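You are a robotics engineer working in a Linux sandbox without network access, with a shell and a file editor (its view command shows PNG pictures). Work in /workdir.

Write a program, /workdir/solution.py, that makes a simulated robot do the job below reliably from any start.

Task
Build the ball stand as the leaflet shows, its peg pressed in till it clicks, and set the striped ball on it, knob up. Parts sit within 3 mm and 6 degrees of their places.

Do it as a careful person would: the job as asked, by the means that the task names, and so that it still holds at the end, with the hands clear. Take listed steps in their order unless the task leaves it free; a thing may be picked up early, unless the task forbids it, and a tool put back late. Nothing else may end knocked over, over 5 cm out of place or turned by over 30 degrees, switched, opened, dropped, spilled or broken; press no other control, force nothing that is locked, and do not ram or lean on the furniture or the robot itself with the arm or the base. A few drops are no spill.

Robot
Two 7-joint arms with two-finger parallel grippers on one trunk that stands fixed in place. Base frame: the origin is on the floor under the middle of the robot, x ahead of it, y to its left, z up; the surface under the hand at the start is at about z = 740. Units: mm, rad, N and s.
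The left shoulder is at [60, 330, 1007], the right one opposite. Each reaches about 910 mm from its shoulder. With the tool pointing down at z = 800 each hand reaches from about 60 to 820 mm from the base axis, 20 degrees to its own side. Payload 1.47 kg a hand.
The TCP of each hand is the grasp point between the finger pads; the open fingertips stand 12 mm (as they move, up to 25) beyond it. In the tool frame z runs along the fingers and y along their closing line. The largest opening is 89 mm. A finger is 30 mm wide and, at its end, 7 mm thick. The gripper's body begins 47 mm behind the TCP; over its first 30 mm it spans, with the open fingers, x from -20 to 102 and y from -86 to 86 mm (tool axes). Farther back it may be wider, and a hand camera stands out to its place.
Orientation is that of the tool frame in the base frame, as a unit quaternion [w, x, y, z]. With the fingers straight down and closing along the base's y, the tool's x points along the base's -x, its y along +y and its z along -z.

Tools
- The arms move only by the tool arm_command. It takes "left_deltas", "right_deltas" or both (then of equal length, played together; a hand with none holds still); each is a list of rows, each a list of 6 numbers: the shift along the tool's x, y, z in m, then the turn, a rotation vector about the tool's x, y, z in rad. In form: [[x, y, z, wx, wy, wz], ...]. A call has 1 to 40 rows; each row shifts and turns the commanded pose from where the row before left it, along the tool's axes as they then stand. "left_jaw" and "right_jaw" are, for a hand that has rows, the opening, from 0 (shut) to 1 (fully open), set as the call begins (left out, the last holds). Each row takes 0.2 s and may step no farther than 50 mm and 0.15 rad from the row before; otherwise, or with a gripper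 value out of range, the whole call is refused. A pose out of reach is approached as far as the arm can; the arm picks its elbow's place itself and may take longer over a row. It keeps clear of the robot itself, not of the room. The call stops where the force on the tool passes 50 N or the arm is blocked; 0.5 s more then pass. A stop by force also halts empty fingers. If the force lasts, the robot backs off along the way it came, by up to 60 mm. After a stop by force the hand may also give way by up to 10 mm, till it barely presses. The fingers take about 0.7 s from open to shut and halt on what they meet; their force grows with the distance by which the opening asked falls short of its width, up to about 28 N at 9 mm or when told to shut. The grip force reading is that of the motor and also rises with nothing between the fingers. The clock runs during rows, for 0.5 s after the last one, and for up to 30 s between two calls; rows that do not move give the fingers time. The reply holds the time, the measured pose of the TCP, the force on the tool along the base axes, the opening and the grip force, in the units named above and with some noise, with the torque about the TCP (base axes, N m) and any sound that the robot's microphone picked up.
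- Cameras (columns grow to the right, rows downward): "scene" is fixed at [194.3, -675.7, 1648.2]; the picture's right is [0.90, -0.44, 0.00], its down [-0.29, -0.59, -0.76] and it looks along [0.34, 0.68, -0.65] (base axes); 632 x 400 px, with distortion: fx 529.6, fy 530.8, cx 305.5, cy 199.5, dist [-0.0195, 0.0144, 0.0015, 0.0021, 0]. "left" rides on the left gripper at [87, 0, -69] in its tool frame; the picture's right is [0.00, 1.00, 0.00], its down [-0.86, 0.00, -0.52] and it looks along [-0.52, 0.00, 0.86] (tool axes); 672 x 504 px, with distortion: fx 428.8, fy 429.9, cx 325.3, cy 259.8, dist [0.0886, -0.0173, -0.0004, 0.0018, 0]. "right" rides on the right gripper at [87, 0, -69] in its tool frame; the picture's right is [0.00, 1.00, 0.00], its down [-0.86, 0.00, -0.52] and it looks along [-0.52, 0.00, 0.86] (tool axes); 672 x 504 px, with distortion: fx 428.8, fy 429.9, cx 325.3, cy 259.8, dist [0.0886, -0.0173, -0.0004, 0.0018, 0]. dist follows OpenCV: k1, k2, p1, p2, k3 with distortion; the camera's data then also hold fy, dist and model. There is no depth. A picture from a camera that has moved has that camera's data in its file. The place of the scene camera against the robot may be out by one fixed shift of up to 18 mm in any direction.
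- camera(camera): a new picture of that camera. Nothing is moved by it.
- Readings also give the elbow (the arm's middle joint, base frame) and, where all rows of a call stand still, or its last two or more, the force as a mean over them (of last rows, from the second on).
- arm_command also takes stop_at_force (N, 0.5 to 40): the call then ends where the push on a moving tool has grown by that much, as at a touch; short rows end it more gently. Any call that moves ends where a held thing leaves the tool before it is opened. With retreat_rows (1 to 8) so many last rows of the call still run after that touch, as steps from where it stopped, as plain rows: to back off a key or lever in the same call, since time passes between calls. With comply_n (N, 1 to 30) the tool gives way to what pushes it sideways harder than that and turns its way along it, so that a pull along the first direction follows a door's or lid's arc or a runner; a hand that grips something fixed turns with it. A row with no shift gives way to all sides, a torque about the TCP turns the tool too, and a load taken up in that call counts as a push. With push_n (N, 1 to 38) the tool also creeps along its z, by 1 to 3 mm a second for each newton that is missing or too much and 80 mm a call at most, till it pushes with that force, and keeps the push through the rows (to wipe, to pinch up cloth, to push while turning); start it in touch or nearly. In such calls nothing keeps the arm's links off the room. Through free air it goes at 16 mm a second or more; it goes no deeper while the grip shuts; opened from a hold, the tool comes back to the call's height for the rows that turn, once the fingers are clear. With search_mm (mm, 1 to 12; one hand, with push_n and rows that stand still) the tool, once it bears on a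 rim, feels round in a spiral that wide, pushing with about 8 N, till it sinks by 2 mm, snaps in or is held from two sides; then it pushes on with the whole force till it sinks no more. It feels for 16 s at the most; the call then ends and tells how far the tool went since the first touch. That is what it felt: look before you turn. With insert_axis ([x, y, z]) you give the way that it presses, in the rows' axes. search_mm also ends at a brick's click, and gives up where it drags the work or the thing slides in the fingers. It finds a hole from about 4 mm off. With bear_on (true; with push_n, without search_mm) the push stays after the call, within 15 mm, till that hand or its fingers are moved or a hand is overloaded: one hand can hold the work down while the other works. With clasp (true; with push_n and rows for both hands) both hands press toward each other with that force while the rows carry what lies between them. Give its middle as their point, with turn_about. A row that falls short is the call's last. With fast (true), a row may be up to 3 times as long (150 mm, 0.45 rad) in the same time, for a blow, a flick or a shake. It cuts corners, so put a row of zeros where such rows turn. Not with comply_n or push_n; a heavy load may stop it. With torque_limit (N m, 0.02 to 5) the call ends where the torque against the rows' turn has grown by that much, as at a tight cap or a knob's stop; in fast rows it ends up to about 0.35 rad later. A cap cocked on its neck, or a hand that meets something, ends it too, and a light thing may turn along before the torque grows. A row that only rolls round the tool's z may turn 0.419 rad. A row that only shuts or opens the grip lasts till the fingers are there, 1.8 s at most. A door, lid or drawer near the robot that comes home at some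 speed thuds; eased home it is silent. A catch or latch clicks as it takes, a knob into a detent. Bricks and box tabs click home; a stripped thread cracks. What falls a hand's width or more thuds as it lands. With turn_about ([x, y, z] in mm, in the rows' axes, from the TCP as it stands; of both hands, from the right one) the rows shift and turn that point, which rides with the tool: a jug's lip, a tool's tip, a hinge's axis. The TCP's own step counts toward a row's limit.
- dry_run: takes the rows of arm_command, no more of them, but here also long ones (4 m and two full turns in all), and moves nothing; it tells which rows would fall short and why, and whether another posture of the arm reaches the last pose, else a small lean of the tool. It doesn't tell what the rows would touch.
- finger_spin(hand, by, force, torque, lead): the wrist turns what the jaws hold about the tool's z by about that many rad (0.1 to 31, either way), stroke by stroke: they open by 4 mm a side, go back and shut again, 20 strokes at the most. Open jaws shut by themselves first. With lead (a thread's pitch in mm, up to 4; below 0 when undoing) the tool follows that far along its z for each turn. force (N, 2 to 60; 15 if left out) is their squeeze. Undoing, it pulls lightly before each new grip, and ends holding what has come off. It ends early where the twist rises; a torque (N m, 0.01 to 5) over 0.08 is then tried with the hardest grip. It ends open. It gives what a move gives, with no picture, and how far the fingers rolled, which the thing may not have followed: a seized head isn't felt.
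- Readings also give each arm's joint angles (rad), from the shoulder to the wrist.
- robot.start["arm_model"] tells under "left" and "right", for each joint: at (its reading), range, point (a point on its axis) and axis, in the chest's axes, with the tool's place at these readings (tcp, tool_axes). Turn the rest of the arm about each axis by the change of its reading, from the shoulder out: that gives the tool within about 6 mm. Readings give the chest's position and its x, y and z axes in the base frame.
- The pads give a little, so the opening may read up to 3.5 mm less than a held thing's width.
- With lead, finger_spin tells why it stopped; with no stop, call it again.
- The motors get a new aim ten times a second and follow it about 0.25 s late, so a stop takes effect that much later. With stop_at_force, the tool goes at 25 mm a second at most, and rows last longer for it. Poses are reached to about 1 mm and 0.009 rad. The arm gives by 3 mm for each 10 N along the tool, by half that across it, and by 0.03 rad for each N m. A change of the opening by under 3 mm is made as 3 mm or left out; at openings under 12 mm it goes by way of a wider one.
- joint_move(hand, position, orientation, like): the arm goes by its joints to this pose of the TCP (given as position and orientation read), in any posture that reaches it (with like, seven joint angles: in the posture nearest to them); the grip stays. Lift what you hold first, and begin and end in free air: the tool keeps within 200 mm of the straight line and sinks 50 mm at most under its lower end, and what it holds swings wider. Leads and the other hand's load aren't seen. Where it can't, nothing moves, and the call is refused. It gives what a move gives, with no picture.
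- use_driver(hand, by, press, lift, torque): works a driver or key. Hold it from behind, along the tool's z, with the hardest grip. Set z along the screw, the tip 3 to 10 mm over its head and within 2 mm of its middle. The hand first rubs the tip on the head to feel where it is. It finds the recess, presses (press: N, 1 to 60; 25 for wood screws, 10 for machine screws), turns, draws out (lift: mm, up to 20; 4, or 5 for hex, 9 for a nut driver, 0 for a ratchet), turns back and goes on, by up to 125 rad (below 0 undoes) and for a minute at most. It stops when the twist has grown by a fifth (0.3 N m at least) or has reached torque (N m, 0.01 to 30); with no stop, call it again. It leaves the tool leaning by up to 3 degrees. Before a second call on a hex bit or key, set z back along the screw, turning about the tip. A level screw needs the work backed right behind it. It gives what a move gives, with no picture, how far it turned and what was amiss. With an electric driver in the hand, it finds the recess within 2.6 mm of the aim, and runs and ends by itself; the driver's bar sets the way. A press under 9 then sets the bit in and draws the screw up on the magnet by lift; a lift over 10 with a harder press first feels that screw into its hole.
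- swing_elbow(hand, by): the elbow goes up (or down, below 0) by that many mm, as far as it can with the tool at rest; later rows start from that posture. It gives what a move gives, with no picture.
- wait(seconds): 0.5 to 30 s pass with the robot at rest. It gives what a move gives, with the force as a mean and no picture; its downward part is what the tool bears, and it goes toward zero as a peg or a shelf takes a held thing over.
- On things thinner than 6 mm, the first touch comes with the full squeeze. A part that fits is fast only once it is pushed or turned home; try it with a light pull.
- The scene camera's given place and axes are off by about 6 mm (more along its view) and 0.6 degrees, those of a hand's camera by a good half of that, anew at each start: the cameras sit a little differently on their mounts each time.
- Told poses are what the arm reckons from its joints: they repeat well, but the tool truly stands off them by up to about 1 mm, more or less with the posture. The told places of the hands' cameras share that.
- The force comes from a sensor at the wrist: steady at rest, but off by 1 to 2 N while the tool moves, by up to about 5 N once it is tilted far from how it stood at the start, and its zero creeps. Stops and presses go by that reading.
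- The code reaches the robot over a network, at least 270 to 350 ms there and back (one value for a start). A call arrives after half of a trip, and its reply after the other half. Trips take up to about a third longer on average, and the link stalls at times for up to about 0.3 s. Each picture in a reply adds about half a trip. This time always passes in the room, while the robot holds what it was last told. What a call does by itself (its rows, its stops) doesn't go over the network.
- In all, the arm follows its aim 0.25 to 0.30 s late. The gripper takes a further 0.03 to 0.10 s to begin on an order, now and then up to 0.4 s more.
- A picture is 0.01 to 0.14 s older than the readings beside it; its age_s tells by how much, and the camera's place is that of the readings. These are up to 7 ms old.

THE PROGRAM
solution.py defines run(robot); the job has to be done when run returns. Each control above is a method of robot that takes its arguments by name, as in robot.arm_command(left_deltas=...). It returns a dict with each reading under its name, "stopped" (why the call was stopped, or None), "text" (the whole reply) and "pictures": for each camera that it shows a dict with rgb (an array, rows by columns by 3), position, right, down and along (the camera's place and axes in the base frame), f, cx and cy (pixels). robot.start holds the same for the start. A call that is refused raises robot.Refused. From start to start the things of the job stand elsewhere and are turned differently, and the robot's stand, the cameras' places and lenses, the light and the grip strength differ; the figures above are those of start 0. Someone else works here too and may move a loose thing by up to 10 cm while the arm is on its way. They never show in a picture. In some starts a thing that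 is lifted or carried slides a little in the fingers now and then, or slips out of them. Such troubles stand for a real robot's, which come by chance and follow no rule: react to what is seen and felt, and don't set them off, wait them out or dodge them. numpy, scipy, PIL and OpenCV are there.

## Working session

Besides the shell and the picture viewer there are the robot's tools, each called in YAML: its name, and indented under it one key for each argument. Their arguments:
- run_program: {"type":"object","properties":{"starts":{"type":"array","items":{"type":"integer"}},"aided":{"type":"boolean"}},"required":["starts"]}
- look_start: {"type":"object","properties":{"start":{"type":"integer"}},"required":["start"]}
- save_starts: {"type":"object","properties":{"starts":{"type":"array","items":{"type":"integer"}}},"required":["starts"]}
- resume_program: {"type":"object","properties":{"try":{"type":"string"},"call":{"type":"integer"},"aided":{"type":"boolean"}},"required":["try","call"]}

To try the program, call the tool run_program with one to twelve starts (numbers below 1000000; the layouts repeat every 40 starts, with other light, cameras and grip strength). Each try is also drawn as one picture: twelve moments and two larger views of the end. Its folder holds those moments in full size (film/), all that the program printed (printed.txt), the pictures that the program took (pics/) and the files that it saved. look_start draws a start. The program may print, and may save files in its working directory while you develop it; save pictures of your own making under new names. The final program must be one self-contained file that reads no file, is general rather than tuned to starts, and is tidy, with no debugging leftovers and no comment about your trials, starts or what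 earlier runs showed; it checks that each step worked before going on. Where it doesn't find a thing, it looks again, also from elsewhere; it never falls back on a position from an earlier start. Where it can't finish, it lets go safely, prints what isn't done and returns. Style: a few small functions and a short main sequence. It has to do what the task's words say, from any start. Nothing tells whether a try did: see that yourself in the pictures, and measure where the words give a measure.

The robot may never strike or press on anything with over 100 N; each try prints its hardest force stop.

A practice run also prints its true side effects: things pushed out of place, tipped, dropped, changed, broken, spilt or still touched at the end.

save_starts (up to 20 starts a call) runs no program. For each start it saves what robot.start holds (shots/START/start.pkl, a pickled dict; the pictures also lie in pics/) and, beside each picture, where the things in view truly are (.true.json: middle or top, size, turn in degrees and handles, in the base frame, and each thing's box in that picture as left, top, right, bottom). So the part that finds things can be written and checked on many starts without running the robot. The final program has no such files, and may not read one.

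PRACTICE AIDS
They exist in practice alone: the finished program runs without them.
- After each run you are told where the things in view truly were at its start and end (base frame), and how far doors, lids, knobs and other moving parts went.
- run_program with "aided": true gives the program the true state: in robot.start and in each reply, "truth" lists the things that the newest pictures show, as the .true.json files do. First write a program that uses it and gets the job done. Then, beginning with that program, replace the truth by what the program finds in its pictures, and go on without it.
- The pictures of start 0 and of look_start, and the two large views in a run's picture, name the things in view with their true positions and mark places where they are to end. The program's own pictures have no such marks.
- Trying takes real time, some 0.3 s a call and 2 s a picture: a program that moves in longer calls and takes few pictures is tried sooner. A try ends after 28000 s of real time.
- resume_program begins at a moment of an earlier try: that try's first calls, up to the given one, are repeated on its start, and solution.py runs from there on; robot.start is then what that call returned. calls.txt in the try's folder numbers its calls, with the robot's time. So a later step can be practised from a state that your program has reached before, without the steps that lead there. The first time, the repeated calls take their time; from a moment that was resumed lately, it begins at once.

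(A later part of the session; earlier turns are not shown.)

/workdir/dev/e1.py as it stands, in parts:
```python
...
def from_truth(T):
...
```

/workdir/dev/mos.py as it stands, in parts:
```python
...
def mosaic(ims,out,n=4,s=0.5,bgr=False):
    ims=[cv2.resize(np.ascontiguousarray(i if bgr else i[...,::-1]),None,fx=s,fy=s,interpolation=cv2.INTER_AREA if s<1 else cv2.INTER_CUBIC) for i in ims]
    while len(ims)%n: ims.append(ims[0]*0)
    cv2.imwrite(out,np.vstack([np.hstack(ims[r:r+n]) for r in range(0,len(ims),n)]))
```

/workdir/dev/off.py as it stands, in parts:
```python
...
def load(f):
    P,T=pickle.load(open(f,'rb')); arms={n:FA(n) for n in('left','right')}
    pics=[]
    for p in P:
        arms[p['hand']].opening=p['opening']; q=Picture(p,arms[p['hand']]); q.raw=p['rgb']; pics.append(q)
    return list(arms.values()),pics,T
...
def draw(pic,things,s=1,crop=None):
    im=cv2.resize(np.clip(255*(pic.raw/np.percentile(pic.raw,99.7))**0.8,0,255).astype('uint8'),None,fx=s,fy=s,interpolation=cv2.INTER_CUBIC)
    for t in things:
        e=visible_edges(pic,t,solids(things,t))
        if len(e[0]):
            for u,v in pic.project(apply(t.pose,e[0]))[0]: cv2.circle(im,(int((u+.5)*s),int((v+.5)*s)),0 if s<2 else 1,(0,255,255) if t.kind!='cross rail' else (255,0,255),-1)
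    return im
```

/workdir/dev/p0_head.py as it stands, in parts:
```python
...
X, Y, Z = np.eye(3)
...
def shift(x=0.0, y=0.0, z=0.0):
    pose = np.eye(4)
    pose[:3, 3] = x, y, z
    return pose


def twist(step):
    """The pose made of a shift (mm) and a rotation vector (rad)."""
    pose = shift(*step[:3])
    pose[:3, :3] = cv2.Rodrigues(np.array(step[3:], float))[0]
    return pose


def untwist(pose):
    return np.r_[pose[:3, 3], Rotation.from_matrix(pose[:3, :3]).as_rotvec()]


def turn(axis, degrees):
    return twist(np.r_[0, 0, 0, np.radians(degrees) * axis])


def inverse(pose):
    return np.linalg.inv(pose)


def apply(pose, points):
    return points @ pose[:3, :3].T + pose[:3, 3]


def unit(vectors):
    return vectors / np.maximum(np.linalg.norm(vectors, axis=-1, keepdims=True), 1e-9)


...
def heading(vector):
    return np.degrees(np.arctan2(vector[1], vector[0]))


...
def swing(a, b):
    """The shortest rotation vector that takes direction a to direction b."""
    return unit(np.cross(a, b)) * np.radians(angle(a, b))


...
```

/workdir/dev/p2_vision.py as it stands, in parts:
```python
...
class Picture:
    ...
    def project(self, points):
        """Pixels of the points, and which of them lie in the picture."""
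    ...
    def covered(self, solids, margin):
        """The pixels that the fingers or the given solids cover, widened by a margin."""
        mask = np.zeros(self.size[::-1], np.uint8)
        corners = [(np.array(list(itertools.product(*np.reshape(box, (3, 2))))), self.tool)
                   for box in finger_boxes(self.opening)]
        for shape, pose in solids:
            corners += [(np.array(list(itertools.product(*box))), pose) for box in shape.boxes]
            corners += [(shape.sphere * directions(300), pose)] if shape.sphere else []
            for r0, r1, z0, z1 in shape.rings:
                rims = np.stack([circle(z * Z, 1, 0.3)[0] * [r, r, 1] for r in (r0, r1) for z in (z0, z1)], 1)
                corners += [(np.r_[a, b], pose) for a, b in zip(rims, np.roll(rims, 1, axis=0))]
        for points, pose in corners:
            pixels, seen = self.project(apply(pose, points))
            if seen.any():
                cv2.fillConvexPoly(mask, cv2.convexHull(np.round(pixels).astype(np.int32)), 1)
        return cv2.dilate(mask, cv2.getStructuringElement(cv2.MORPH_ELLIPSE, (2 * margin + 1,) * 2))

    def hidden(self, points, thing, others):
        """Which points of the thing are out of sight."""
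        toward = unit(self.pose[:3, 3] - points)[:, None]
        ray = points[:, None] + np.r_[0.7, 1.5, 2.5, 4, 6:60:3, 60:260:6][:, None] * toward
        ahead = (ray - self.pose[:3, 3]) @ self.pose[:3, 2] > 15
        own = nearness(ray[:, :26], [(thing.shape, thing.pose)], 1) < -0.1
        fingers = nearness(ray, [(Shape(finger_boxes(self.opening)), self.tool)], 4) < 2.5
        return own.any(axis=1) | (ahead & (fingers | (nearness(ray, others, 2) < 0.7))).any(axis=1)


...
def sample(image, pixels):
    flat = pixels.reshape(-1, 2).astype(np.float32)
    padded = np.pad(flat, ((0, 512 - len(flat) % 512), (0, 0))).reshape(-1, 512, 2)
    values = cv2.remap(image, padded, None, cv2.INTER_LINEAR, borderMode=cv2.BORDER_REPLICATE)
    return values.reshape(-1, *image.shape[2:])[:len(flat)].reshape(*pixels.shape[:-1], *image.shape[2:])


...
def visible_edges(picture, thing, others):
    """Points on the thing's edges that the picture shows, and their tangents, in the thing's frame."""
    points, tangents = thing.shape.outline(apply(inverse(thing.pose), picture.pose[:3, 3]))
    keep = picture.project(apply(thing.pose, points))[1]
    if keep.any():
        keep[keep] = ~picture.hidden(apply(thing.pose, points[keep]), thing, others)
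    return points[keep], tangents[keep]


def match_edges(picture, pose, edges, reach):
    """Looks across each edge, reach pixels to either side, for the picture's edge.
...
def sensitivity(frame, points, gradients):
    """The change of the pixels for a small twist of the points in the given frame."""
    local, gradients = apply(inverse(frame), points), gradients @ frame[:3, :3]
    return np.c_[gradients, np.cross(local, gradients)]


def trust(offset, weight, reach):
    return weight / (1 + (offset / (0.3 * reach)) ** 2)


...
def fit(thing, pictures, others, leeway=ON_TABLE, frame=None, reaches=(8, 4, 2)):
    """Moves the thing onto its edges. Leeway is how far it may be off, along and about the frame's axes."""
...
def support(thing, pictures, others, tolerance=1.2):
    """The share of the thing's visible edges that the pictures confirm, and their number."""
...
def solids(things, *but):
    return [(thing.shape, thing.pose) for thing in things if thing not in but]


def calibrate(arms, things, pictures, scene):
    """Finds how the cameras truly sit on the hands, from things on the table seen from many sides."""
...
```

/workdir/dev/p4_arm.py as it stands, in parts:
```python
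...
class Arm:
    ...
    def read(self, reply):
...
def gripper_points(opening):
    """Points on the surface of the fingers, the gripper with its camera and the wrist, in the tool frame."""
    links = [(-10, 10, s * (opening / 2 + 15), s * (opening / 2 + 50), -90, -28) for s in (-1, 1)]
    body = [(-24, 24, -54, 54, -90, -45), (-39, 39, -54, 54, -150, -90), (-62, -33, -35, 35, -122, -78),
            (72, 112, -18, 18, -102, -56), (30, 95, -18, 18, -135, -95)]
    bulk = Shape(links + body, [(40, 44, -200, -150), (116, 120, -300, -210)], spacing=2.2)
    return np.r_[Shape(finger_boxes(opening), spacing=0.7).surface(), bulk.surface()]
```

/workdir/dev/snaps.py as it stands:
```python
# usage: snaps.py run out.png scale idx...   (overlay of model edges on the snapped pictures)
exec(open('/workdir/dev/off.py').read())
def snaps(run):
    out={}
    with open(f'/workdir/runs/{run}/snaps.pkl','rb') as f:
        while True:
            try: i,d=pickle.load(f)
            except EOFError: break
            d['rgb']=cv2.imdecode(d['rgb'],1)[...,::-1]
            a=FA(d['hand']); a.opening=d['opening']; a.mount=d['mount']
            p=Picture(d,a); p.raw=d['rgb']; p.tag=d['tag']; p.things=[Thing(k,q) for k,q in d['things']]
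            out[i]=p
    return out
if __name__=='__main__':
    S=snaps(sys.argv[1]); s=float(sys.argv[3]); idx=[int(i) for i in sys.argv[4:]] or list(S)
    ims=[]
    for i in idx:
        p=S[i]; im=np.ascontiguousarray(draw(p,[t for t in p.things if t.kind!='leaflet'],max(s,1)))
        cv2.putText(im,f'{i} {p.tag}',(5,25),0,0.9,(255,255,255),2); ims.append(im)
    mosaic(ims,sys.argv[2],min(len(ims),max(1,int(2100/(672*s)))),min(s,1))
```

View /workdir/v/m.png

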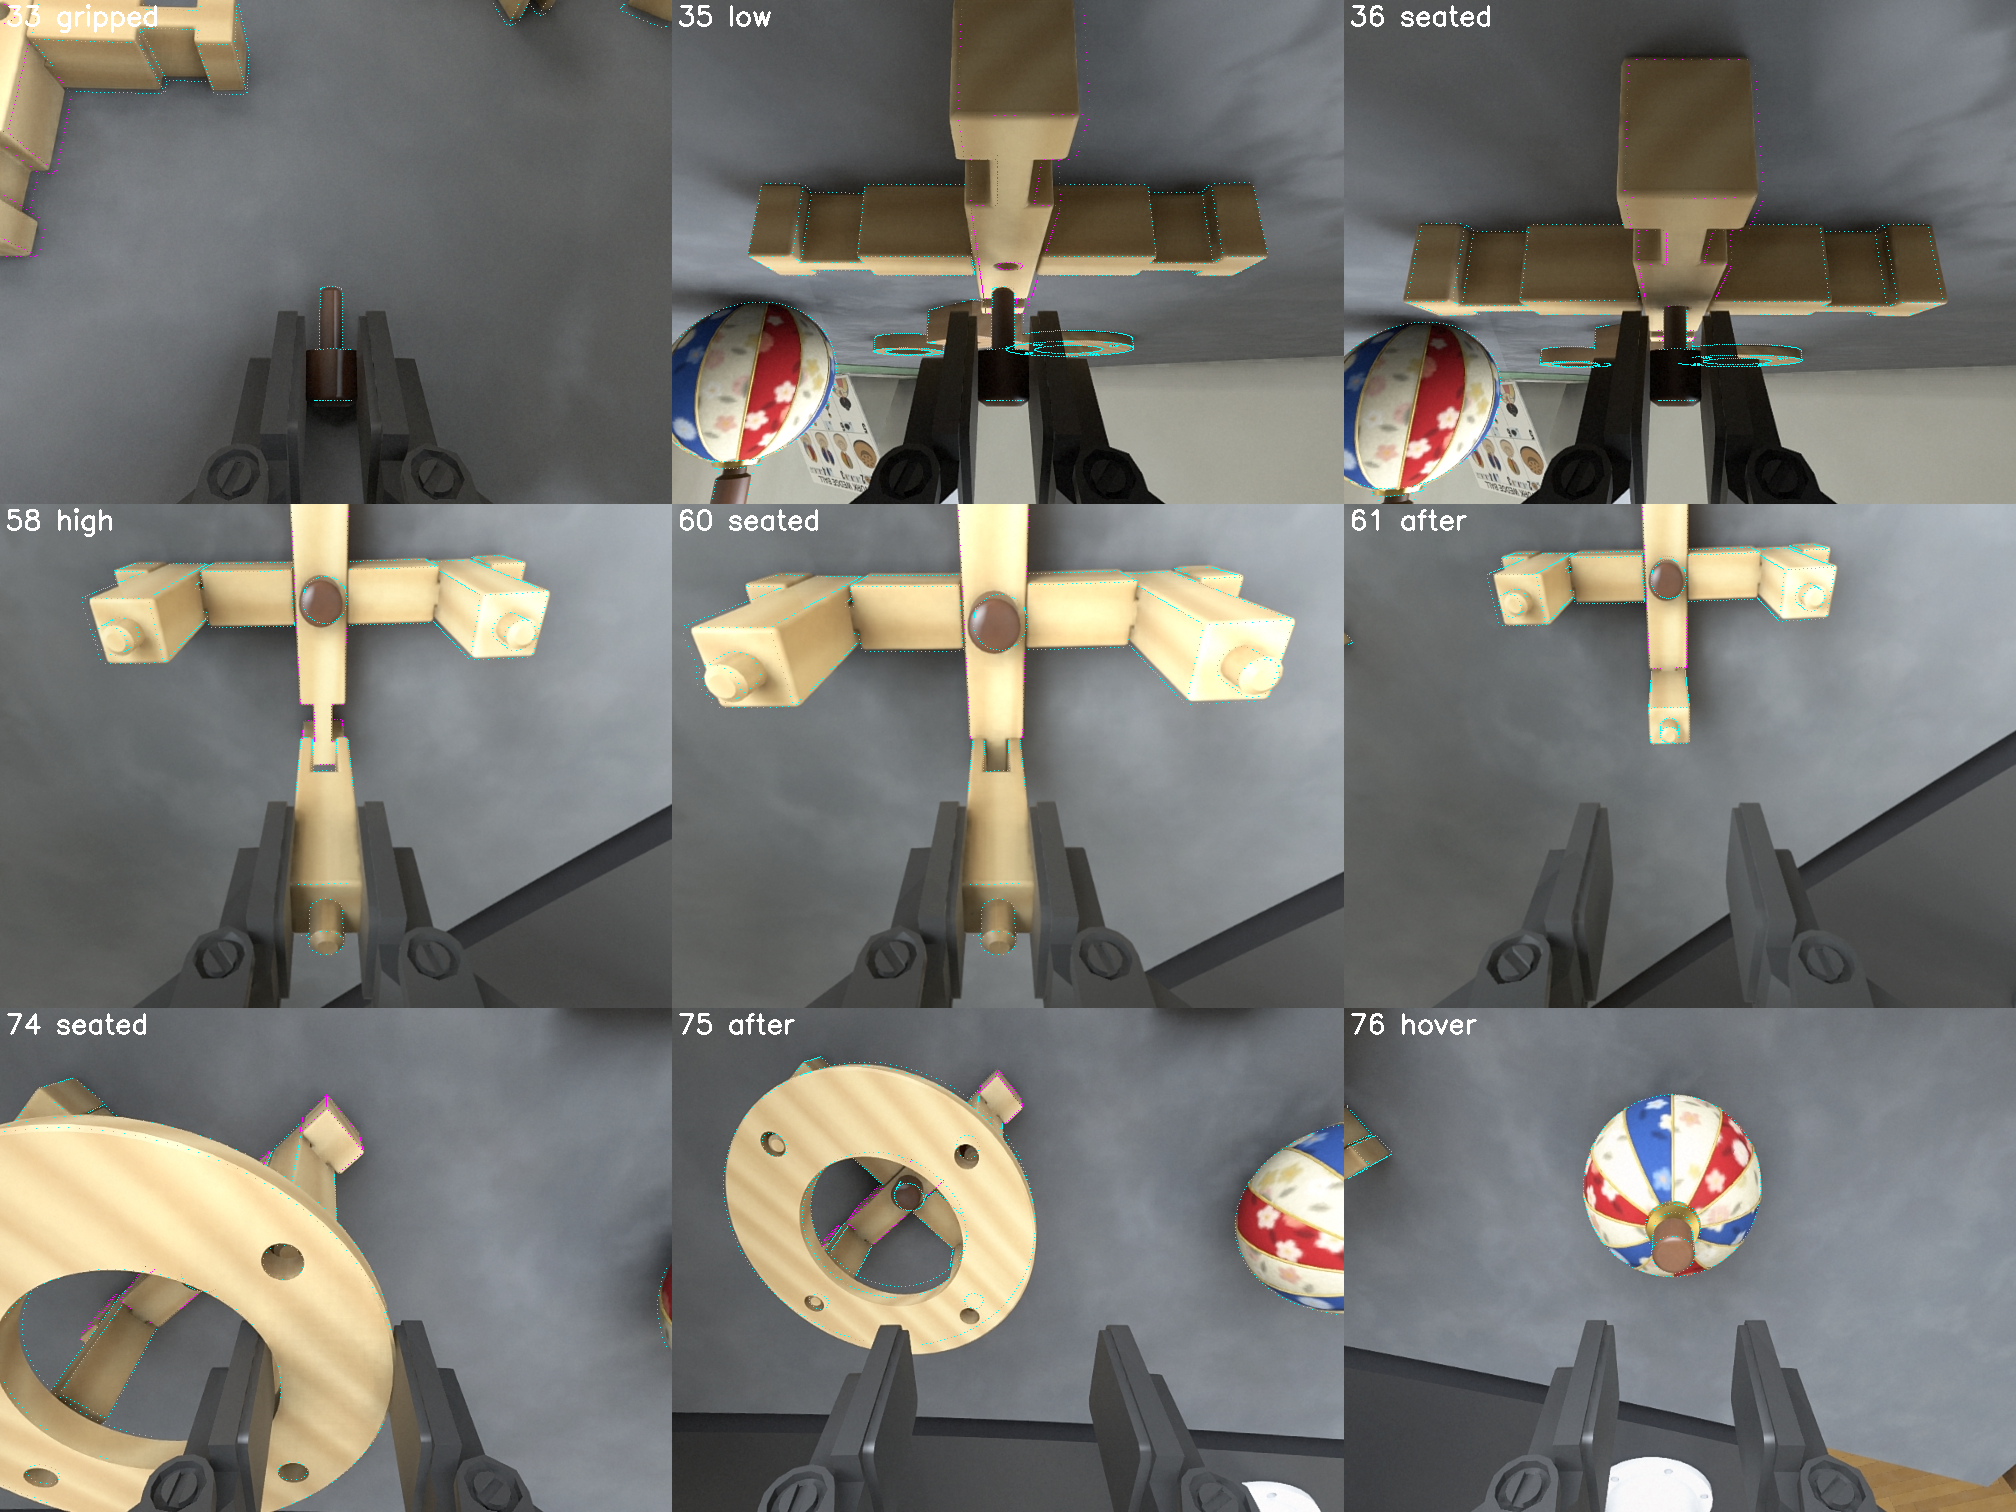

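```bash
cd /workdir; cat > dev/z.py <<'E'
import sys; A=sys.argv[1:]
exec(open('/workdir/dev/snaps.py').read().replace("__name__=='__main__'","0"))
# z.py run  idx,u,v,half ...
S=snaps(A[0]); ims=[]
for a in A[1:]:
    i,u,v,h=map(int,a.split(',')); p=S[i]; s=250/h
    im=draw(p,[t for t in p.things if t.kind!='leaflet'],s); im=np.pad(im,((600,600),(600,600),(0,0)))
    u,v=int(u*s)+600,int(v*s)+600; ims.append(np.ascontiguousarray(im[v-250:v+250,u-250:u+250]))
mosaic(ims,'/workdir/v/m.png',min(4,len(ims)),1)
E
python dev/z.py 011_start3 58,325,240,45 56,325,215,60 58,325,410,55 60,60,170,60 35,332,300,50 35,332,380,45 18,325,130,50 20,325,200,60
```

```text
(no output)
```

View /workdir/v/m.png

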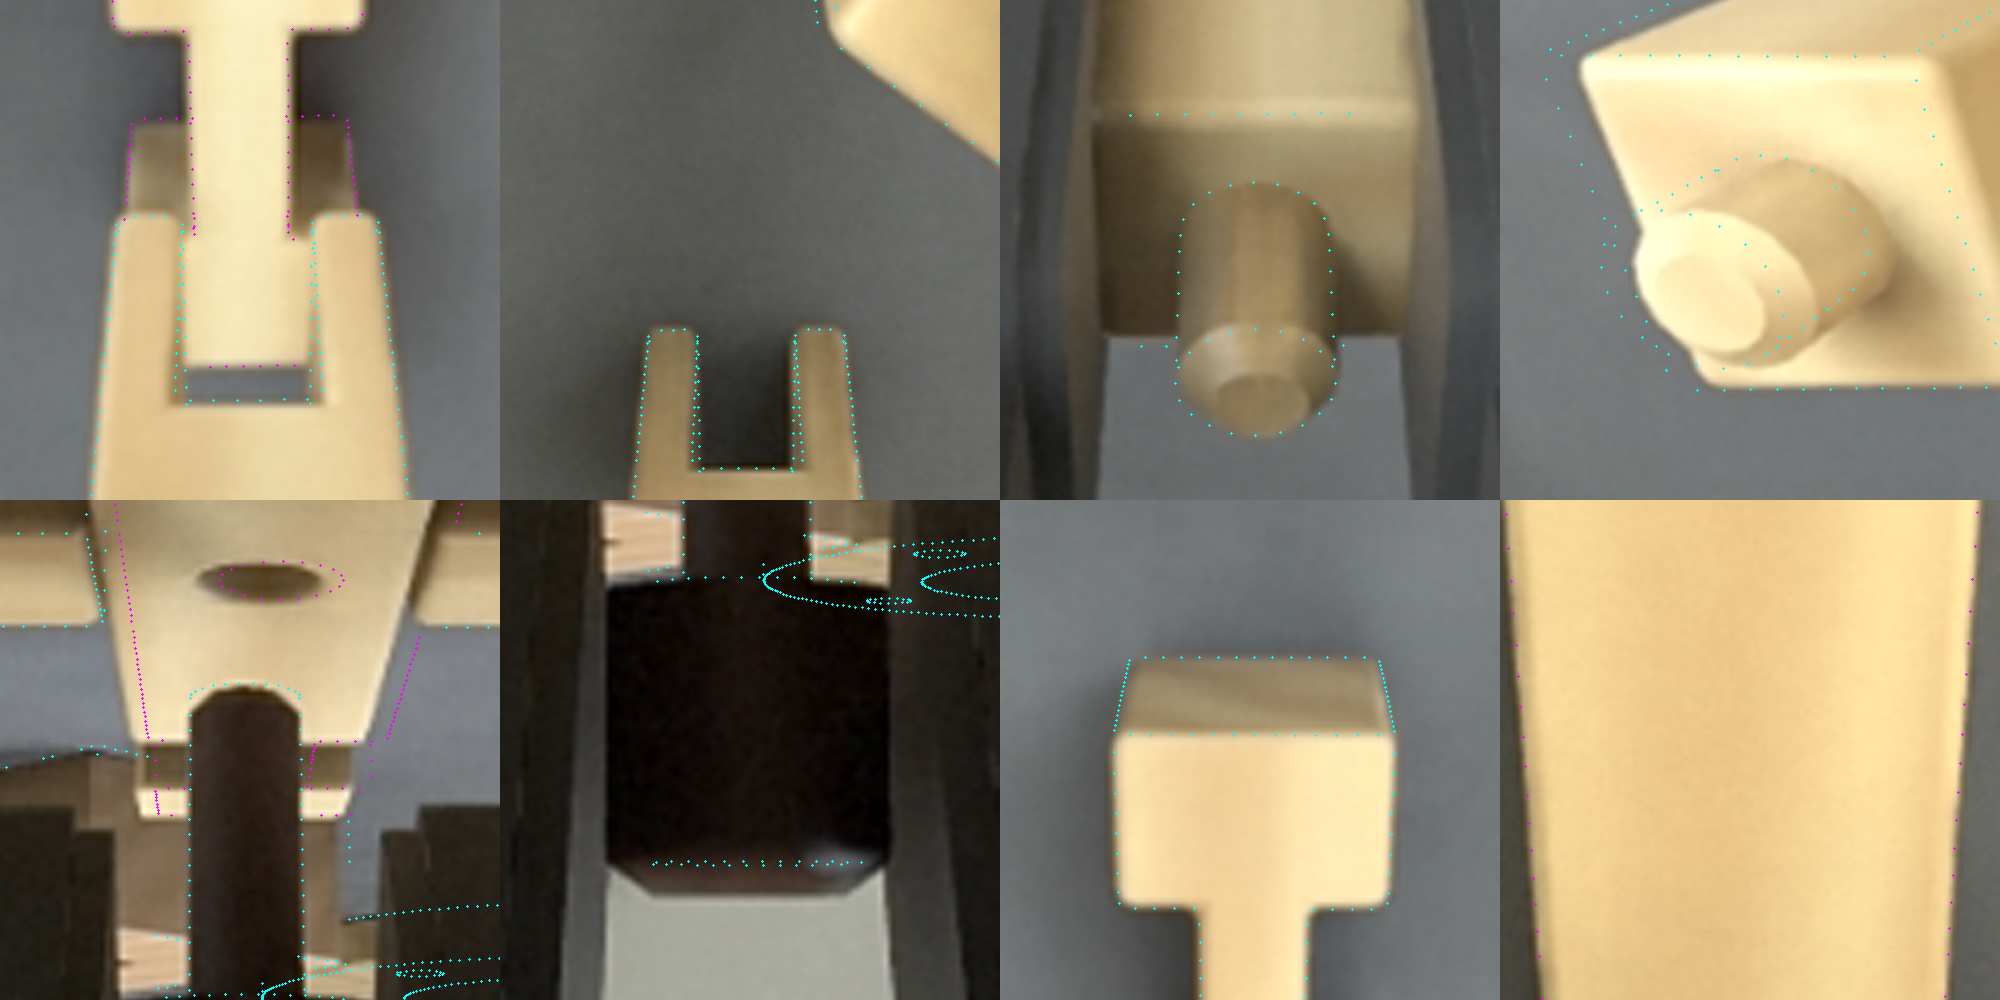

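```bash
cd /workdir; cat > dev/p1_shapes.py <<'E'


# ---------------------------------------------------------------- shapes

BEVEL = 0.7  # radius of the rounded edges


class Shape:
    """Boxes (x0, x1, y0, y1, z0, z1), turned parts about z, a sphere and the rims of holes (x, y, r, z).

    A turned part is (inner radius, outer radius, z0, z1, chamfer at z0, chamfer at z1).
    """

    def __init__(self, boxes=(), turned=(), sphere=0, holes=(), spacing=1.5):
        self.boxes = np.sort(np.array(boxes, float).reshape(-1, 3, 2), axis=2)
        self.turned, self.sphere, self.holes, self.spacing = turned, sphere, holes, spacing
        corners = [*self.boxes.transpose(0, 2, 1).reshape(-1, 3), *(sphere * directions(50) if sphere else [])]
        corners += [(s * r, s * r, z) for _, r, z0, z1, _, _ in turned for s, z in ((-1, z0), (1, z1))]
        self.low, self.high = np.min(corners, axis=0), np.max(corners, axis=0)
        self.middle, self.radius = (self.low + self.high) / 2, np.linalg.norm(self.high - self.low) / 2

    def distance(self, points):
        """Signed distance from the surface."""
        def signed(*gaps):
            return np.sqrt(sum(np.maximum(g, 0) ** 2 for g in gaps)) + np.minimum(np.maximum.reduce(gaps), 0)
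        x, y, z = np.moveaxis(points, -1, 0)
        best = np.sqrt(x * x + y * y + z * z) - self.sphere if self.sphere else np.full(x.shape, np.inf)
        for box in self.boxes:
            best = np.minimum(best, signed(*(np.maximum(lo - v, v - hi) for v, (lo, hi) in zip((x, y, z), box))))
        for r0, r1, z0, z1, c0, c1 in self.turned:
            r = np.hypot(x, y)
            drum = signed(np.maximum((r0 or -r1) - r, r - r1), np.maximum(z0 - z, z - z1))
            best = np.minimum(best, np.maximum(drum, 0.7 * (r - r1 + np.maximum(z0 + c0 - z, z + c1 - z1))))
        return best

    @functools.cached_property
    def surface(self):
        """Points spread over the surface."""
        parts = [self.sphere * directions(500)] if self.sphere else []
        for box in self.boxes:
            grid = np.stack(np.meshgrid(*(np.linspace(lo, hi, int((hi - lo) / (4 * self.spacing)) + 2)
                                          for lo, hi in box)), -1).reshape(-1, 3)
            parts.append(grid[((grid == box[:, 0]) | (grid == box[:, 1])).any(axis=1)])
        for r0, r1, z0, z1, _, _ in self.turned:
            parts += [circle(z * Z, r, 4 * self.spacing)[0] for r in np.linspace(max(r0, 1), r1, int(r1 - r0) // 8 + 2)
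                      for z in np.linspace(z0, z1, int(z1 - z0) // 6 + 2)]
        return np.concatenate(parts)

    @functools.cached_property
    def creases(self):
        """Points on the fixed edges, their tangents and, where they are rounded, the sum of both faces' normals."""
        found = [circle((x, y, z), r, self.spacing) for x, y, r, z in self.holes]
        for r0, r1, z0, z1, c0, c1 in self.turned:
            rims = {(r0, z0), (r0, z1), (r1 - c0, z0), (r1, z0 + c0), (r1, z1 - c1), (r1 - c1, z1)}
            found += [circle(z * Z, r, self.spacing) for r, z in rims if r]
        for box, axis, i, j in itertools.product(self.boxes, range(3), (0, 1), (0, 1)):
            along, u, v = np.roll(np.eye(3), -axis, axis=0)
            corner = box[(axis + 1) % 3, i] * u + box[(axis + 2) % 3, j] * v
            points, tangents, _ = segment(corner + box[axis, 0] * along, corner + box[axis, 1] * along, self.spacing)
            filled = sum(self.distance(points + 0.1 * (a * u + b * v)) < 0 for a in (-1, 1) for b in (-1, 1))
            corner = np.outer(filled == 1, (2 * i - 1) * u + (2 * j - 1) * v)
            found.append([column[filled % 2 == 1] for column in (points, tangents, corner)])
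        return [np.concatenate(column) for column in zip(*found)]

    def outline(self, eye):
        """The edges and contours as seen from the eye, hidden ones included: points, tangents, and how far
        rounding moves each point in the picture."""
        found = [self.creases]
        for _, r, z0, z1, c0, c1 in self.turned:
            if np.hypot(*eye[:2]) > 1.1 * r:
                for side in (-1, 1):
                    foot = r * turn(Z, heading(eye) + side * np.degrees(np.arccos(r / np.hypot(*eye[:2]))))[:3, 0]
                    found.append(segment(foot + (z0 + c0) * Z, foot + (z1 - c1) * Z, self.spacing))
        if self.sphere:
            ratio = self.sphere / np.linalg.norm(eye)
            rim = circle(self.sphere * ratio * Z, self.sphere * np.sqrt(1 - ratio ** 2), self.spacing)
            found.append([apply(twist(np.r_[0, 0, 0, swing(Z, eye)]), column) for column in rim])
        points, tangents, corners = (np.concatenate(column) for column in zip(*found))
        across = unit(np.cross(tangents, eye - points))
        bulge = np.sum(across * corners, axis=1, keepdims=True)
        inset = np.where(np.abs(bulge) > 1, bulge - np.sign(bulge), 0.3 * bulge)
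        return points, tangents, -BEVEL * inset * across


def circle(centre, radius, spacing):
    t = np.linspace(0, 2 * np.pi, int(2 * np.pi * radius / spacing) + 4, endpoint=False)
    outward = np.c_[np.cos(t), np.sin(t), 0 * t]
    return centre + radius * outward, np.cross(Z, outward), 0 * outward


def segment(a, b, spacing):
    length = np.linalg.norm(b - a)
    points = a + np.outer(np.linspace(1.2, length - 1.2, int(max(length - 2.4, 0) / spacing) + 2), unit(b - a))
    return points, 0 * points + unit(b - a), 0 * points


def directions(count):
    """Evenly spread unit vectors."""
    z, t = np.linspace(-1, 1, count), np.arange(count) * np.pi * (3 - np.sqrt(5))
    return np.c_[np.sqrt(1 - z * z) * np.cos(t), np.sqrt(1 - z * z) * np.sin(t), z]


NECK = 54.0  # from the stand's middle to a post


def rail_shape(z0, z1):
    """A rail whose middle is cut away but for the layer from z0 to z1."""
    half = [(10.5, NECK - 9.5, -10, 10), (NECK - 9.5, NECK + 9.5, -4, 4), (NECK + 9.5, 76, -10, 10)]
    return Shape([(s * x0, s * x1, y0, y1, 0, 24) for x0, x1, y0, y1 in half for s in (-1, 1)]
                 + [(-10.5, 10.5, -10, 10, z0, z1)], holes=[(0, 0, 4, z0), (0, 0, 4, z1)])


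SHAPES = {
    "lower rail": rail_shape(0, 12),
    "cross rail": rail_shape(12, 24),
    "peg": Shape(turned=[(0, 3.5, 0, 19, 1.5, 0), (0, 8, 19, 34, 0, 2)], spacing=1),
    "post": Shape([(-9, 9, -9, -4.5, 0, 24.5), (-9, 9, 4.5, 9, 0, 24.5), (-9, 9, -9, 9, 24.5, 74)],
                  [(0, 4, 74, 84, 0, 1.6)]),
    "top ring": Shape(turned=[(36, 67, 0, 10, 0, 0)], spacing=2,
                      holes=[(*NECK * a, 4.6, z) for a in (X[:2], Y[:2], -X[:2], -Y[:2]) for z in (0, 10)]),
    "ball": Shape(turned=[(0, 12.6, 46.5, 50.3, 0, 0), (0, 9, 50.3, 74, 0, 1.5)], sphere=48, spacing=2),
    "cork ring": Shape(turned=[(24, 36, 0, 14, 0, 0)], spacing=2),
    "block": Shape([(-25, 25, -25, 25, 0, 24)], holes=[(0, 0, 4, 24)], spacing=2),
    "leaflet": Shape([(0, 1, -210, 210, 0, 297)], spacing=6),
}
LEAFLET_BULK = Shape([(0, 170, -210, 210, 0, 297)])

# The ways in which each kind of thing can lie on the table, the upright one first.
RAIL_RESTS = [np.eye(4), shift(0, 12, 10) @ turn(X, 90), shift(0, 0, 24) @ turn(X, 180)]
RESTS = {
    "lower rail": RAIL_RESTS,
    "cross rail": RAIL_RESTS,
    "peg": [shift(-17, 0, 8) @ turn(Y, 90), shift(0, 0, 34) @ turn(Y, 180)],
    "post": [np.eye(4)] + [shift(-42, 0, 9) @ turn(Y, 90) @ turn(Z, a) for a in (0, 90)],
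    "top ring": [np.eye(4)],
    "ball": [shift(z=48)],
    "cork ring": [np.eye(4)],
    "block": [np.eye(4)],
    "leaflet": [turn(Y, 27)],
}


@dataclass(eq=False)
class Thing:
    kind: str
    pose: np.ndarray

    @property
    def shape(self):
        return SHAPES[self.kind]

    @property
    def middle(self):
        return apply(self.pose, self.shape.middle)

    @property
    def solid(self):
        return LEAFLET_BULK if self.kind == "leaflet" else self.shape, self.pose


def nearness(points, solids, limit=30.0):
    """The distance of each point from the nearest of the (shape, pose) pairs, up to the limit."""
    flat = points.reshape(-1, 3)
    best = np.full(len(flat), float(limit))
    low, high = flat.min(axis=0, initial=np.inf), flat.max(axis=0, initial=-np.inf)
    for shape, pose in solids:
        middle = apply(pose, shape.middle)
        if np.linalg.norm(middle - np.clip(middle, low, high)) < shape.radius + limit:
            local = (flat - pose[:3, 3]) @ pose[:3, :3]
            near = ((local > shape.low - limit) & (local < shape.high + limit)).all(axis=1)
            if near.any():
                best[near] = np.minimum(best[near], shape.distance(local[near]))
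    return best.reshape(points.shape[:-1])


def fingertip(opening):
    """How far the fingertips stand beyond the TCP."""
    return np.interp(opening, [0, 8, 27, 36, 53, 71, 89], [24.5, 25, 25, 24.4, 22.2, 18.2, 12])


def finger_boxes(opening):
    half, tip = opening / 2, fingertip(opening)
    parts = [(15, 0, 7, -42, 0), (9, 0, 14, -42, -11), (16, 2, 19, -62, -40), (8, 15, 32, -75, -46)]
    return [(-x, x, s * (half + y0), s * (half + y1), tip + z0, tip + z1)
            for x, y0, y1, z0, z1 in parts for s in (-1, 1)]


CAMERA = shift(86.8, 0, -69.5) @ turn(Y, -31.13) @ turn(Z, 90)  # in the tool frame
E
python - <<'E'
s=open('/workdir/dev/p2_vision.py').read()
s=s.replace("for r0, r1, z0, z1 in shape.rings:","for r0, r1, z0, z1, _, _ in shape.turned:")
s=s.replace('''    points, tangents = thing.shape.outline(apply(inverse(thing.pose), picture.pose[:3, 3]))
    keep = picture.project(apply(thing.pose, points))[1]
    if keep.any():
        keep[keep] = ~picture.hidden(apply(thing.pose, points[keep]), thing, others)
    return points[keep], tangents[keep]
''','''    points, tangents, inset = thing.shape.outline(apply(inverse(thing.pose), picture.pose[:3, 3]))
    keep = picture.project(apply(thing.pose, points))[1]
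    if keep.any():
        keep[keep] = ~picture.hidden(apply(thing.pose, points[keep]), thing, others)
    return (points + inset)[keep], tangents[keep]
''')
s=s.replace('''        fingers = nearness(ray, [(Shape(finger_boxes(self.opening)), self.tool)], 4) < 2.5
        return own.any(axis=1) | (ahead & (fingers | (nearness(ray, others, 2) < 0.7))).any(axis=1)
''','''        behind_fingers = sample(self.fingers, self.project(points)[0]) > 0
        return own.any(axis=1) | behind_fingers | (ahead & (nearness(ray, others, 2) < 0.7)).any(axis=1)
''') if 0 else s
open('/workdir/dev/p2_vision.py','w').write(s)
s=open('/workdir/dev/p4_arm.py').read()
s=s.replace('.surface()','.surface').replace('[(40, 44, -200, -150), (116, 120, -300, -210)]','[(40, 44, -200, -150, 0, 0), (116, 120, -300, -210, 0, 0)]')
open('/workdir/dev/p4_arm.py','w').write(s)
E
cat > dev/o6.py <<'E'
import sys
exec(open('/workdir/dev/snaps.py').read().replace("__name__=='__main__'","0"))
S=snaps('011_start3')
def D(a,b): return untwist(inverse(a)@b)*[1,1,1,57.3,57.3,57.3]
def target(p): return min(p.things,key=lambda t:np.linalg.norm(t.middle[:2]-p.tool[:2,3])+1000*(t.kind=='leaflet'))
for i,p in S.items():
    if p.tag=='before':
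        q=S[i-1]; t=target(p); o=solids([x for x in p.things if x.kind!='leaflet'],t)
        fit(t,[q],o,reaches=(4,2)); a=t.pose.copy(); s1=support(t,[q],o)[0]
        fit(t,[p],o,reaches=(6,3,2)); b=t.pose.copy(); s2=support(t,[p],o)[0]
        fit(t,[p,q],o,np.array([30,30,30,1e-4,1e-4,.5]),reaches=(6,3,2,2)); z=t.pose[2,3]-a[2,3]
        u=Thing(t.kind,b.copy()); fit(u,[p],o,np.array([30,30,30,1e-4,1e-4,.5]),reaches=(6,3,2,2))
        v=Thing(t.kind,a.copy()); fit(v,[q],o,np.array([30,30,30,1e-4,1e-4,.5]),reaches=(6,3,2,2))
        print(i,p.arm.name,t.kind,'near-far in tool',p.tool[:3,:3].T@(b[:3,3]-a[:3,3]),'%.2f %.2f'%(s1,s2),'joint z %.2f  near z %.2f far z %.2f'%(z,u.pose[2,3]-a[2,3],v.pose[2,3]-a[2,3]),'%.2f'%support(t,[p,q],o)[0])
E
python dev/o6.py
```

```text
15 left lower rail near-far in tool [-0.27 -0.05 -0.  ] 0.96 0.81 joint z 0.29  near z 0.17 far z 0.32 0.91
20 left cross rail near-far in tool [-0.34 -0.26 -0.01] 0.90 0.82 joint z 0.54  near z 0.67 far z 0.89 0.86
27 right peg near-far in tool [-0.6   0.37 -0.11] 0.73 0.61 joint z 1.22  near z -0.01 far z -3.01 0.61
32 right peg near-far in tool [-0.58 -0.23 -0.69] 0.73 0.44 joint z 3.07  near z 3.03 far z -1.44 0.62
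42 left post near-far in tool [-0.75 -0.31 -0.  ] 0.89 0.71 joint z 1.09  near z 0.87 far z 1.41 0.80
49 left post near-far in tool [-1.1  0.3 -0. ] 0.87 0.74 joint z 1.09  near z 0.61 far z 0.81 0.76
56 left post near-far in tool [-1.09 -0.18 -0.  ] 0.86 0.75 joint z 0.88  near z 0.52 far z 0.21 0.80
63 left post near-far in tool [-0.74 -0.26 -0.  ] 0.86 0.82 joint z 0.80  near z 0.46 far z 0.98 0.81
70 right top ring near-far in tool [ 0.21  0.26 -0.  ] 0.71 0.43 joint z 1.11  near z 1.24 far z 1.04 0.77
77 right ball near-far in tool [-0.1   0.43 -0.  ] 0.76 0.63 joint z 0.46  near z 0.56 far z 0.62 0.71
```

```bash
cd /workdir; cat > dev/o7.py <<'E'
import sys
exec(open('/workdir/dev/snaps.py').read().replace("__name__=='__main__'","0"))
from scipy.optimize import least_squares
S=snaps('011_start3')
def target(p,k): return min([t for t in p.things if t.kind==k],key=lambda t:np.linalg.norm(t.middle[:2]-p.tool[:2,3]))
def solve(kind,make,p0,groups,leeway,it=5):
    p=np.array(p0,float); G=[]
    for g in groups:
        t=target(S[g[-1]],kind); G.append((t,[S[i] for i in g],solids([x for x in S[g[-1]].things if x.kind!='leaflet'],t)))
    for k in range(it):
        SHAPES[kind]=make(*p); n=len(p); N=n+6*len(G)
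        H=np.diag(np.r_[np.ones(n)*1.,np.tile(1/leeway**2,len(G))]); b=np.zeros(N); res=[]
        for j,(t,pics,o) in enumerate(G):
            if k==0: fit(t,pics,o,leeway,reaches=(6,3))
            for pic in pics:
                eye=apply(inverse(t.pose),pic.pose[:3,3]); P0,T0,I0=t.shape.outline(eye)
                keep=pic.project(apply(t.pose,P0))[1]; keep[keep]=~pic.hidden(apply(t.pose,P0[keep]),t,o)
                pts,gr,off,w=match_edges(pic,t.pose,((P0+I0)[keep],T0[keep]),4 if k<2 else 2.5); w=trust(off,w,4 if k<2 else 2.5)
                R=np.zeros((len(pts),N))
                for m in range(n):
                    q=p.copy(); q[m]+=1e-5; P1=make(*q).outline(eye)[0]
                    if len(P1)==len(P0):
                        d=((P1-P0)[keep]/1e-5)@t.pose[:3,:3].T
                        if np.abs(d).max()<10: R[:,m]=(d*gr).sum(1)
                        else: print('order',m)
                R[:,n+6*j:n+6*j+6]=sensitivity(shift(*t.middle),pts,gr)
                H+=(R.T*w)@R; b+=(R.T*w)@off; res+=list(off[w>0.3])
        d=np.linalg.solve(H,b); p+=d[:n]
        for j,(t,_,_) in enumerate(G):
            f=shift(*t.middle); t.pose=f@twist(d[n+6*j:n+6*j+6])@inverse(f)@t.pose
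        print(kind,p,'med',np.median(np.abs(res)).round(2),len(res))
    print([t.middle[2].round(2) for t,_,_ in G], np.sqrt(np.diag(np.linalg.inv(H)))[:n])
L=np.array([30,30,30,1e-3,1e-3,.5])
solve('peg',lambda a,b,l,h,c,d:Shape(turned=[(0,a,0,l,c,0),(0,b,l,l+h,0,d)],spacing=1),[3.51,7.93,19.3,15.4,1.51,2.03],[(26,27),(30,),(31,32)],np.array([30,30,30,.02,.02,.5]),6)
solve('post',lambda w,s,d,h,r,t,c:Shape([(-w,w,-w,-s,0,d),(-w,w,s,w,0,d),(-w,w,-w,w,d,h)],[(0,r,h,t,0,c)]),[9.01,4.51,24.52,74.03,4.01,84.02,1.61],[(41,42),(48,49),(55,56),(62,63)],L)
solve('top ring',lambda a,b,h,r,n:Shape(turned=[(a,b,0,h,0,0)],spacing=2,holes=[(*n*v,r,z) for v in (X[:2],Y[:2],-X[:2],-Y[:2]) for z in (0,h)]),[36.01,67.02,10.01,4.61,54.02],[(69,70)],L)
solve('ball',lambda R,a,z1,r,z2,c:Shape(turned=[(0,a,46.5,z1,0,0),(0,r,z1,z2,0,c)],sphere=R,spacing=2),[48.01,12.61,50.31,9.01,74.02,1.51],[(76,77)],L)
def rail(z0):
    def make(w,h,n,l,a,b,nw,lap):
        half=[(n,a,-w,w),(a,b,-nw,nw),(b,l,-w,w)]
        return Shape([(s*x0,s*x1,y0,y1,0,h) for x0,x1,y0,y1 in half for s in (-1,1)]+[(-n,n,-w,w,*((lap,h) if z0 else (0,lap)))],holes=[(0,0,4,h if z0 else lap)])
    return make
solve('lower rail',rail(0),[10.01,24.02,10.51,76.02,44.53,63.54,4.01,12.02],[(14,15),(18,),(22,23)],L)
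solve('cross rail',rail(1),[10.01,24.02,10.51,76.02,44.53,63.54,4.01,12.02],[(19,20),(25,),(34,35)],L)
E
sed -i 's/rims = {(r0, z0), (r0, z1), (r1 - c0, z0), (r1, z0 + c0), (r1, z1 - c1), (r1 - c1, z1)}/rims = dict.fromkeys([(r0, z0), (r0, z1), (r1 - c0, z0), (r1, z0 + c0), (r1, z1 - c1), (r1 - c1, z1)])/' dev/p1_shapes.py; python dev/o7.py
```

```text
peg [ 3.38  7.83 18.85 15.08  1.05  2.12] med 0.34 655
peg [ 3.35  7.81 18.67 15.02  0.96  2.2 ] med 0.29 670
peg [ 3.35  7.81 18.63 15.02  0.99  2.26] med 0.27 647
peg [ 3.35  7.81 18.58 15.04  0.98  2.32] med 0.26 644
peg [ 3.35  7.82 18.54 15.07  0.98  2.39] med 0.27 653
peg [ 3.35  7.82 18.53 15.1   0.99  2.44] med 0.28 649
[np.float64(749.9), np.float64(748.62), np.float64(751.05)] [0.03 0.04 0.16 0.08 0.16 0.09]
post [ 8.93  4.33 24.26 73.49  3.99 83.48  1.59] med 0.39 1864
post [ 8.91  4.27 24.16 73.32  3.98 83.28  1.59] med 0.32 1893
post [ 8.9   4.26 24.14 73.23  3.97 83.2   1.6 ] med 0.3 1797
post [ 8.9   4.25 24.12 73.16  3.96 83.14  1.6 ] med 0.29 1792
post [ 8.9   4.25 24.1  73.12  3.96 83.11  1.6 ] med 0.29 1786
[np.float64(783.88), np.float64(783.96), np.float64(783.85), np.float64(783.59)] [0.01 0.03 0.19 0.18 0.02 0.19 0.04]
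top ring [36.12 67.11  9.82  4.76 54.24] med 0.52 800
top ring [36.14 67.13  9.79  4.79 54.29] med 0.44 815
top ring [36.14 67.12  9.84  4.8  54.3 ] med 0.41 761
top ring [36.15 67.1   9.87  4.8  54.3 ] med 0.4 759
top ring [36.15 67.1   9.89  4.8  54.3 ] med 0.39 759
[np.float64(745.75)] [0.04 0.06 0.07 0.04 0.07]
ball [48.14 12.58 50.53  8.93 74.07  1.13] med 0.43 464
ball [48.18 12.54 50.56  8.89 74.13  0.98] med 0.38 477
ball [48.18 12.55 50.68  8.87 74.18  0.96] med 0.36 446
ball [48.17 12.57 50.72  8.87 74.17  0.95] med 0.35 446
ball [48.17 12.56 50.72  8.86 74.19  0.95] med 0.34 440
[np.float64(800.89)] [0.07 0.06 0.18 0.05 0.18 0.09]
lower rail [ 9.92 23.36 10.42 75.68 44.35 63.11  3.99 11.63] med 0.26 1945
lower rail [ 9.9  23.25 10.41 75.57 44.29 62.97  3.98 11.64] med 0.23 1892
lower rail [ 9.9  23.24 10.41 75.49 44.25 62.9   3.98 11.75] med 0.21 1808
lower rail [ 9.89 23.24 10.42 75.45 44.23 62.85  3.97 11.81] med 0.21 1814
lower rail [ 9.89 23.25 10.41 75.41 44.2  62.82  3.97 11.86] med 0.2 1818
[np.float64(753.47), np.float64(754.11), np.float64(753.71)] [0.02 0.08 0.06 0.09 0.06 0.08 0.02 0.15]
cross rail [10.   23.81 10.51 75.97 44.49 63.49  4.04 12.02] med 0.4 1472
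cross rail [10.   23.75 10.51 75.95 44.47 63.47  4.05 12.02] med 0.39 1472
cross rail [10.   23.7  10.51 75.91 44.45 63.42  4.05 12.02] med 0.35 1384
cross rail [10.   23.67 10.51 75.89 44.44 63.39  4.05 12.02] med 0.35 1380
cross rail [10.   23.67 10.51 75.87 44.44 63.37  4.05 12.02] med 0.35 1378
[np.float64(752.85), np.float64(752.76), np.float64(752.38)] [0.02 0.29 1.   0.14 0.09 0.14 0.02 1.  ]
```

```bash
cd /workdir; python - <<'E'
s=open('dev/p1_shapes.py').read()
s=s.replace('(0, 3.5, 0, 19, 1.5, 0), (0, 8, 19, 34, 0, 2)','(0, 3.45, 0, 19, 1, 0), (0, 8, 19, 34.2, 0, 2.2)')
s=s.replace('(-9, 9, -9, -4.5, 0, 24.5), (-9, 9, 4.5, 9, 0, 24.5), (-9, 9, -9, 9, 24.5, 74)','(-9, 9, -9, -4.3, 0, 24.4), (-9, 9, 4.3, 9, 0, 24.4), (-9, 9, -9, 9, 24.4, 74)')
s=s.replace('4.6, z)','4.75, z)').replace('(0, 12.6, 46.5, 50.3, 0, 0), (0, 9, 50.3, 74, 0, 1.5)','(0, 12.5, 46.5, 50.5, 0, 0), (0, 8.9, 50.5, 74, 0, 1)')
open('dev/p1_shapes.py','w').write(s)
E
cat > dev/o8.py <<'E'
import sys
exec(open('/workdir/dev/snaps.py').read().replace("__name__=='__main__'","0"))
S=snaps('011_start3')
arms,pics,T=load('/workdir/runs/008_start3/pics.pkl')
def target(p): return min(p.things,key=lambda t:np.linalg.norm(t.middle[:2]-p.tool[:2,3])+1000*(t.kind=='leaflet'))
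ve=visible_edges
for name,ff,nob in (('plain',1,0),('nobottom',1,1),('f+',1.002,0),('f-',0.998,0)):
    def visible_edges(p,t,o):
        a,b=ve(p,t,o); k=(apply(t.pose,a)[:,2]>742)|(not nob); return a[k],b[k]
    for p in [*pics,*S.values()]:
        p.f0=getattr(p,'f0',p.focal); p.focal=p.f0*ff; p.sway=np.eye(4)
    for a in arms: a.mount=np.eye(4)
    th=from_truth(T); calibrate(arms,[t for t in th if t.kind!='ball'],pics,th)
    print(name,[untwist(a.mount)*[1,1,1,57.3,57.3,57.3] for a in arms],np.mean([support(t,pics,solids(th,t))[0] for t in th]).round(3))
    out=[]
    for i,p in S.items():
        if p.tag=='before':
            q=S[i-1]; t=target(p); t=Thing(t.kind,t.pose.copy()); o=solids([x for x in p.things if x.kind!='leaflet'],target(p))
            if t.kind=='peg': continue
            p.arm.mount=q.arm.mount=arms[p.arm.name=='right'].mount
            fit(t,[q],o,reaches=(4,2)); a=t.pose.copy()
            fit(t,[p],o,reaches=(6,3,2)); b=t.pose.copy()
            fit(t,[p,q],o,np.array([30,30,30,1e-4,1e-4,.5]),reaches=(6,3,2,2)); z=t.pose[2,3]-a[2,3]
            out.append(np.r_[(p.tool[:3,:3].T@(b[:3,3]-a[:3,3]))[:2],z])
    print(np.array(out).T)
E
python dev/o8.py
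```

```text
plain [array([ 0.04,  2.48,  0.31, -0.18,  0.07,  0.17]), array([-2.25, -1.26,  0.5 , -0.19,  0.07, -0.08])] 0.793
[[-0.21 -0.37 -0.49 -0.82 -0.78 -0.49  0.28 -0.03]
 [-0.11 -0.32 -0.35  0.23 -0.22 -0.36  0.1   0.46]
 [-0.    0.18  0.77  0.71  0.6   0.45  0.89 -0.05]]
nobottom [array([-0.07,  2.43,  0.5 , -0.2 ,  0.09,  0.16]), array([-2.21, -1.16,  0.77, -0.19,  0.05, -0.07])] 0.807
[[-0.04 -0.36 -0.45 -0.77 -0.7  -0.41  0.52  0.07]
 [-0.12 -0.34 -0.37  0.22 -0.22 -0.39  0.14  0.39]
 [-0.1  -0.01  0.62  0.54  0.51  0.29  0.47 -0.22]]
f+ [array([ 0.04,  2.4 , -0.31, -0.2 ,  0.07,  0.17]), array([-2.25, -1.38, -0.14, -0.21,  0.07, -0.08])] 0.793
[[-0.21 -0.24 -0.68 -0.98 -1.01 -0.65  0.24  0.03]
 [-0.12 -0.33 -0.38  0.23 -0.23 -0.36  0.31  0.58]
 [ 0.27  0.53  1.06  1.    0.89  0.75  1.14  0.19]]
f- [array([ 0.04,  2.55,  0.93, -0.17,  0.06,  0.17]), array([-2.24, -1.14,  1.14, -0.17,  0.07, -0.07])] 0.791
[[-0.16 -0.49 -0.33 -0.67 -0.58 -0.34  0.27 -0.04]
 [-0.1  -0.32 -0.33  0.23 -0.22 -0.36 -0.01  0.4 ]
 [-0.27 -0.18  0.47  0.42  0.32  0.16  0.61 -0.28]]
```

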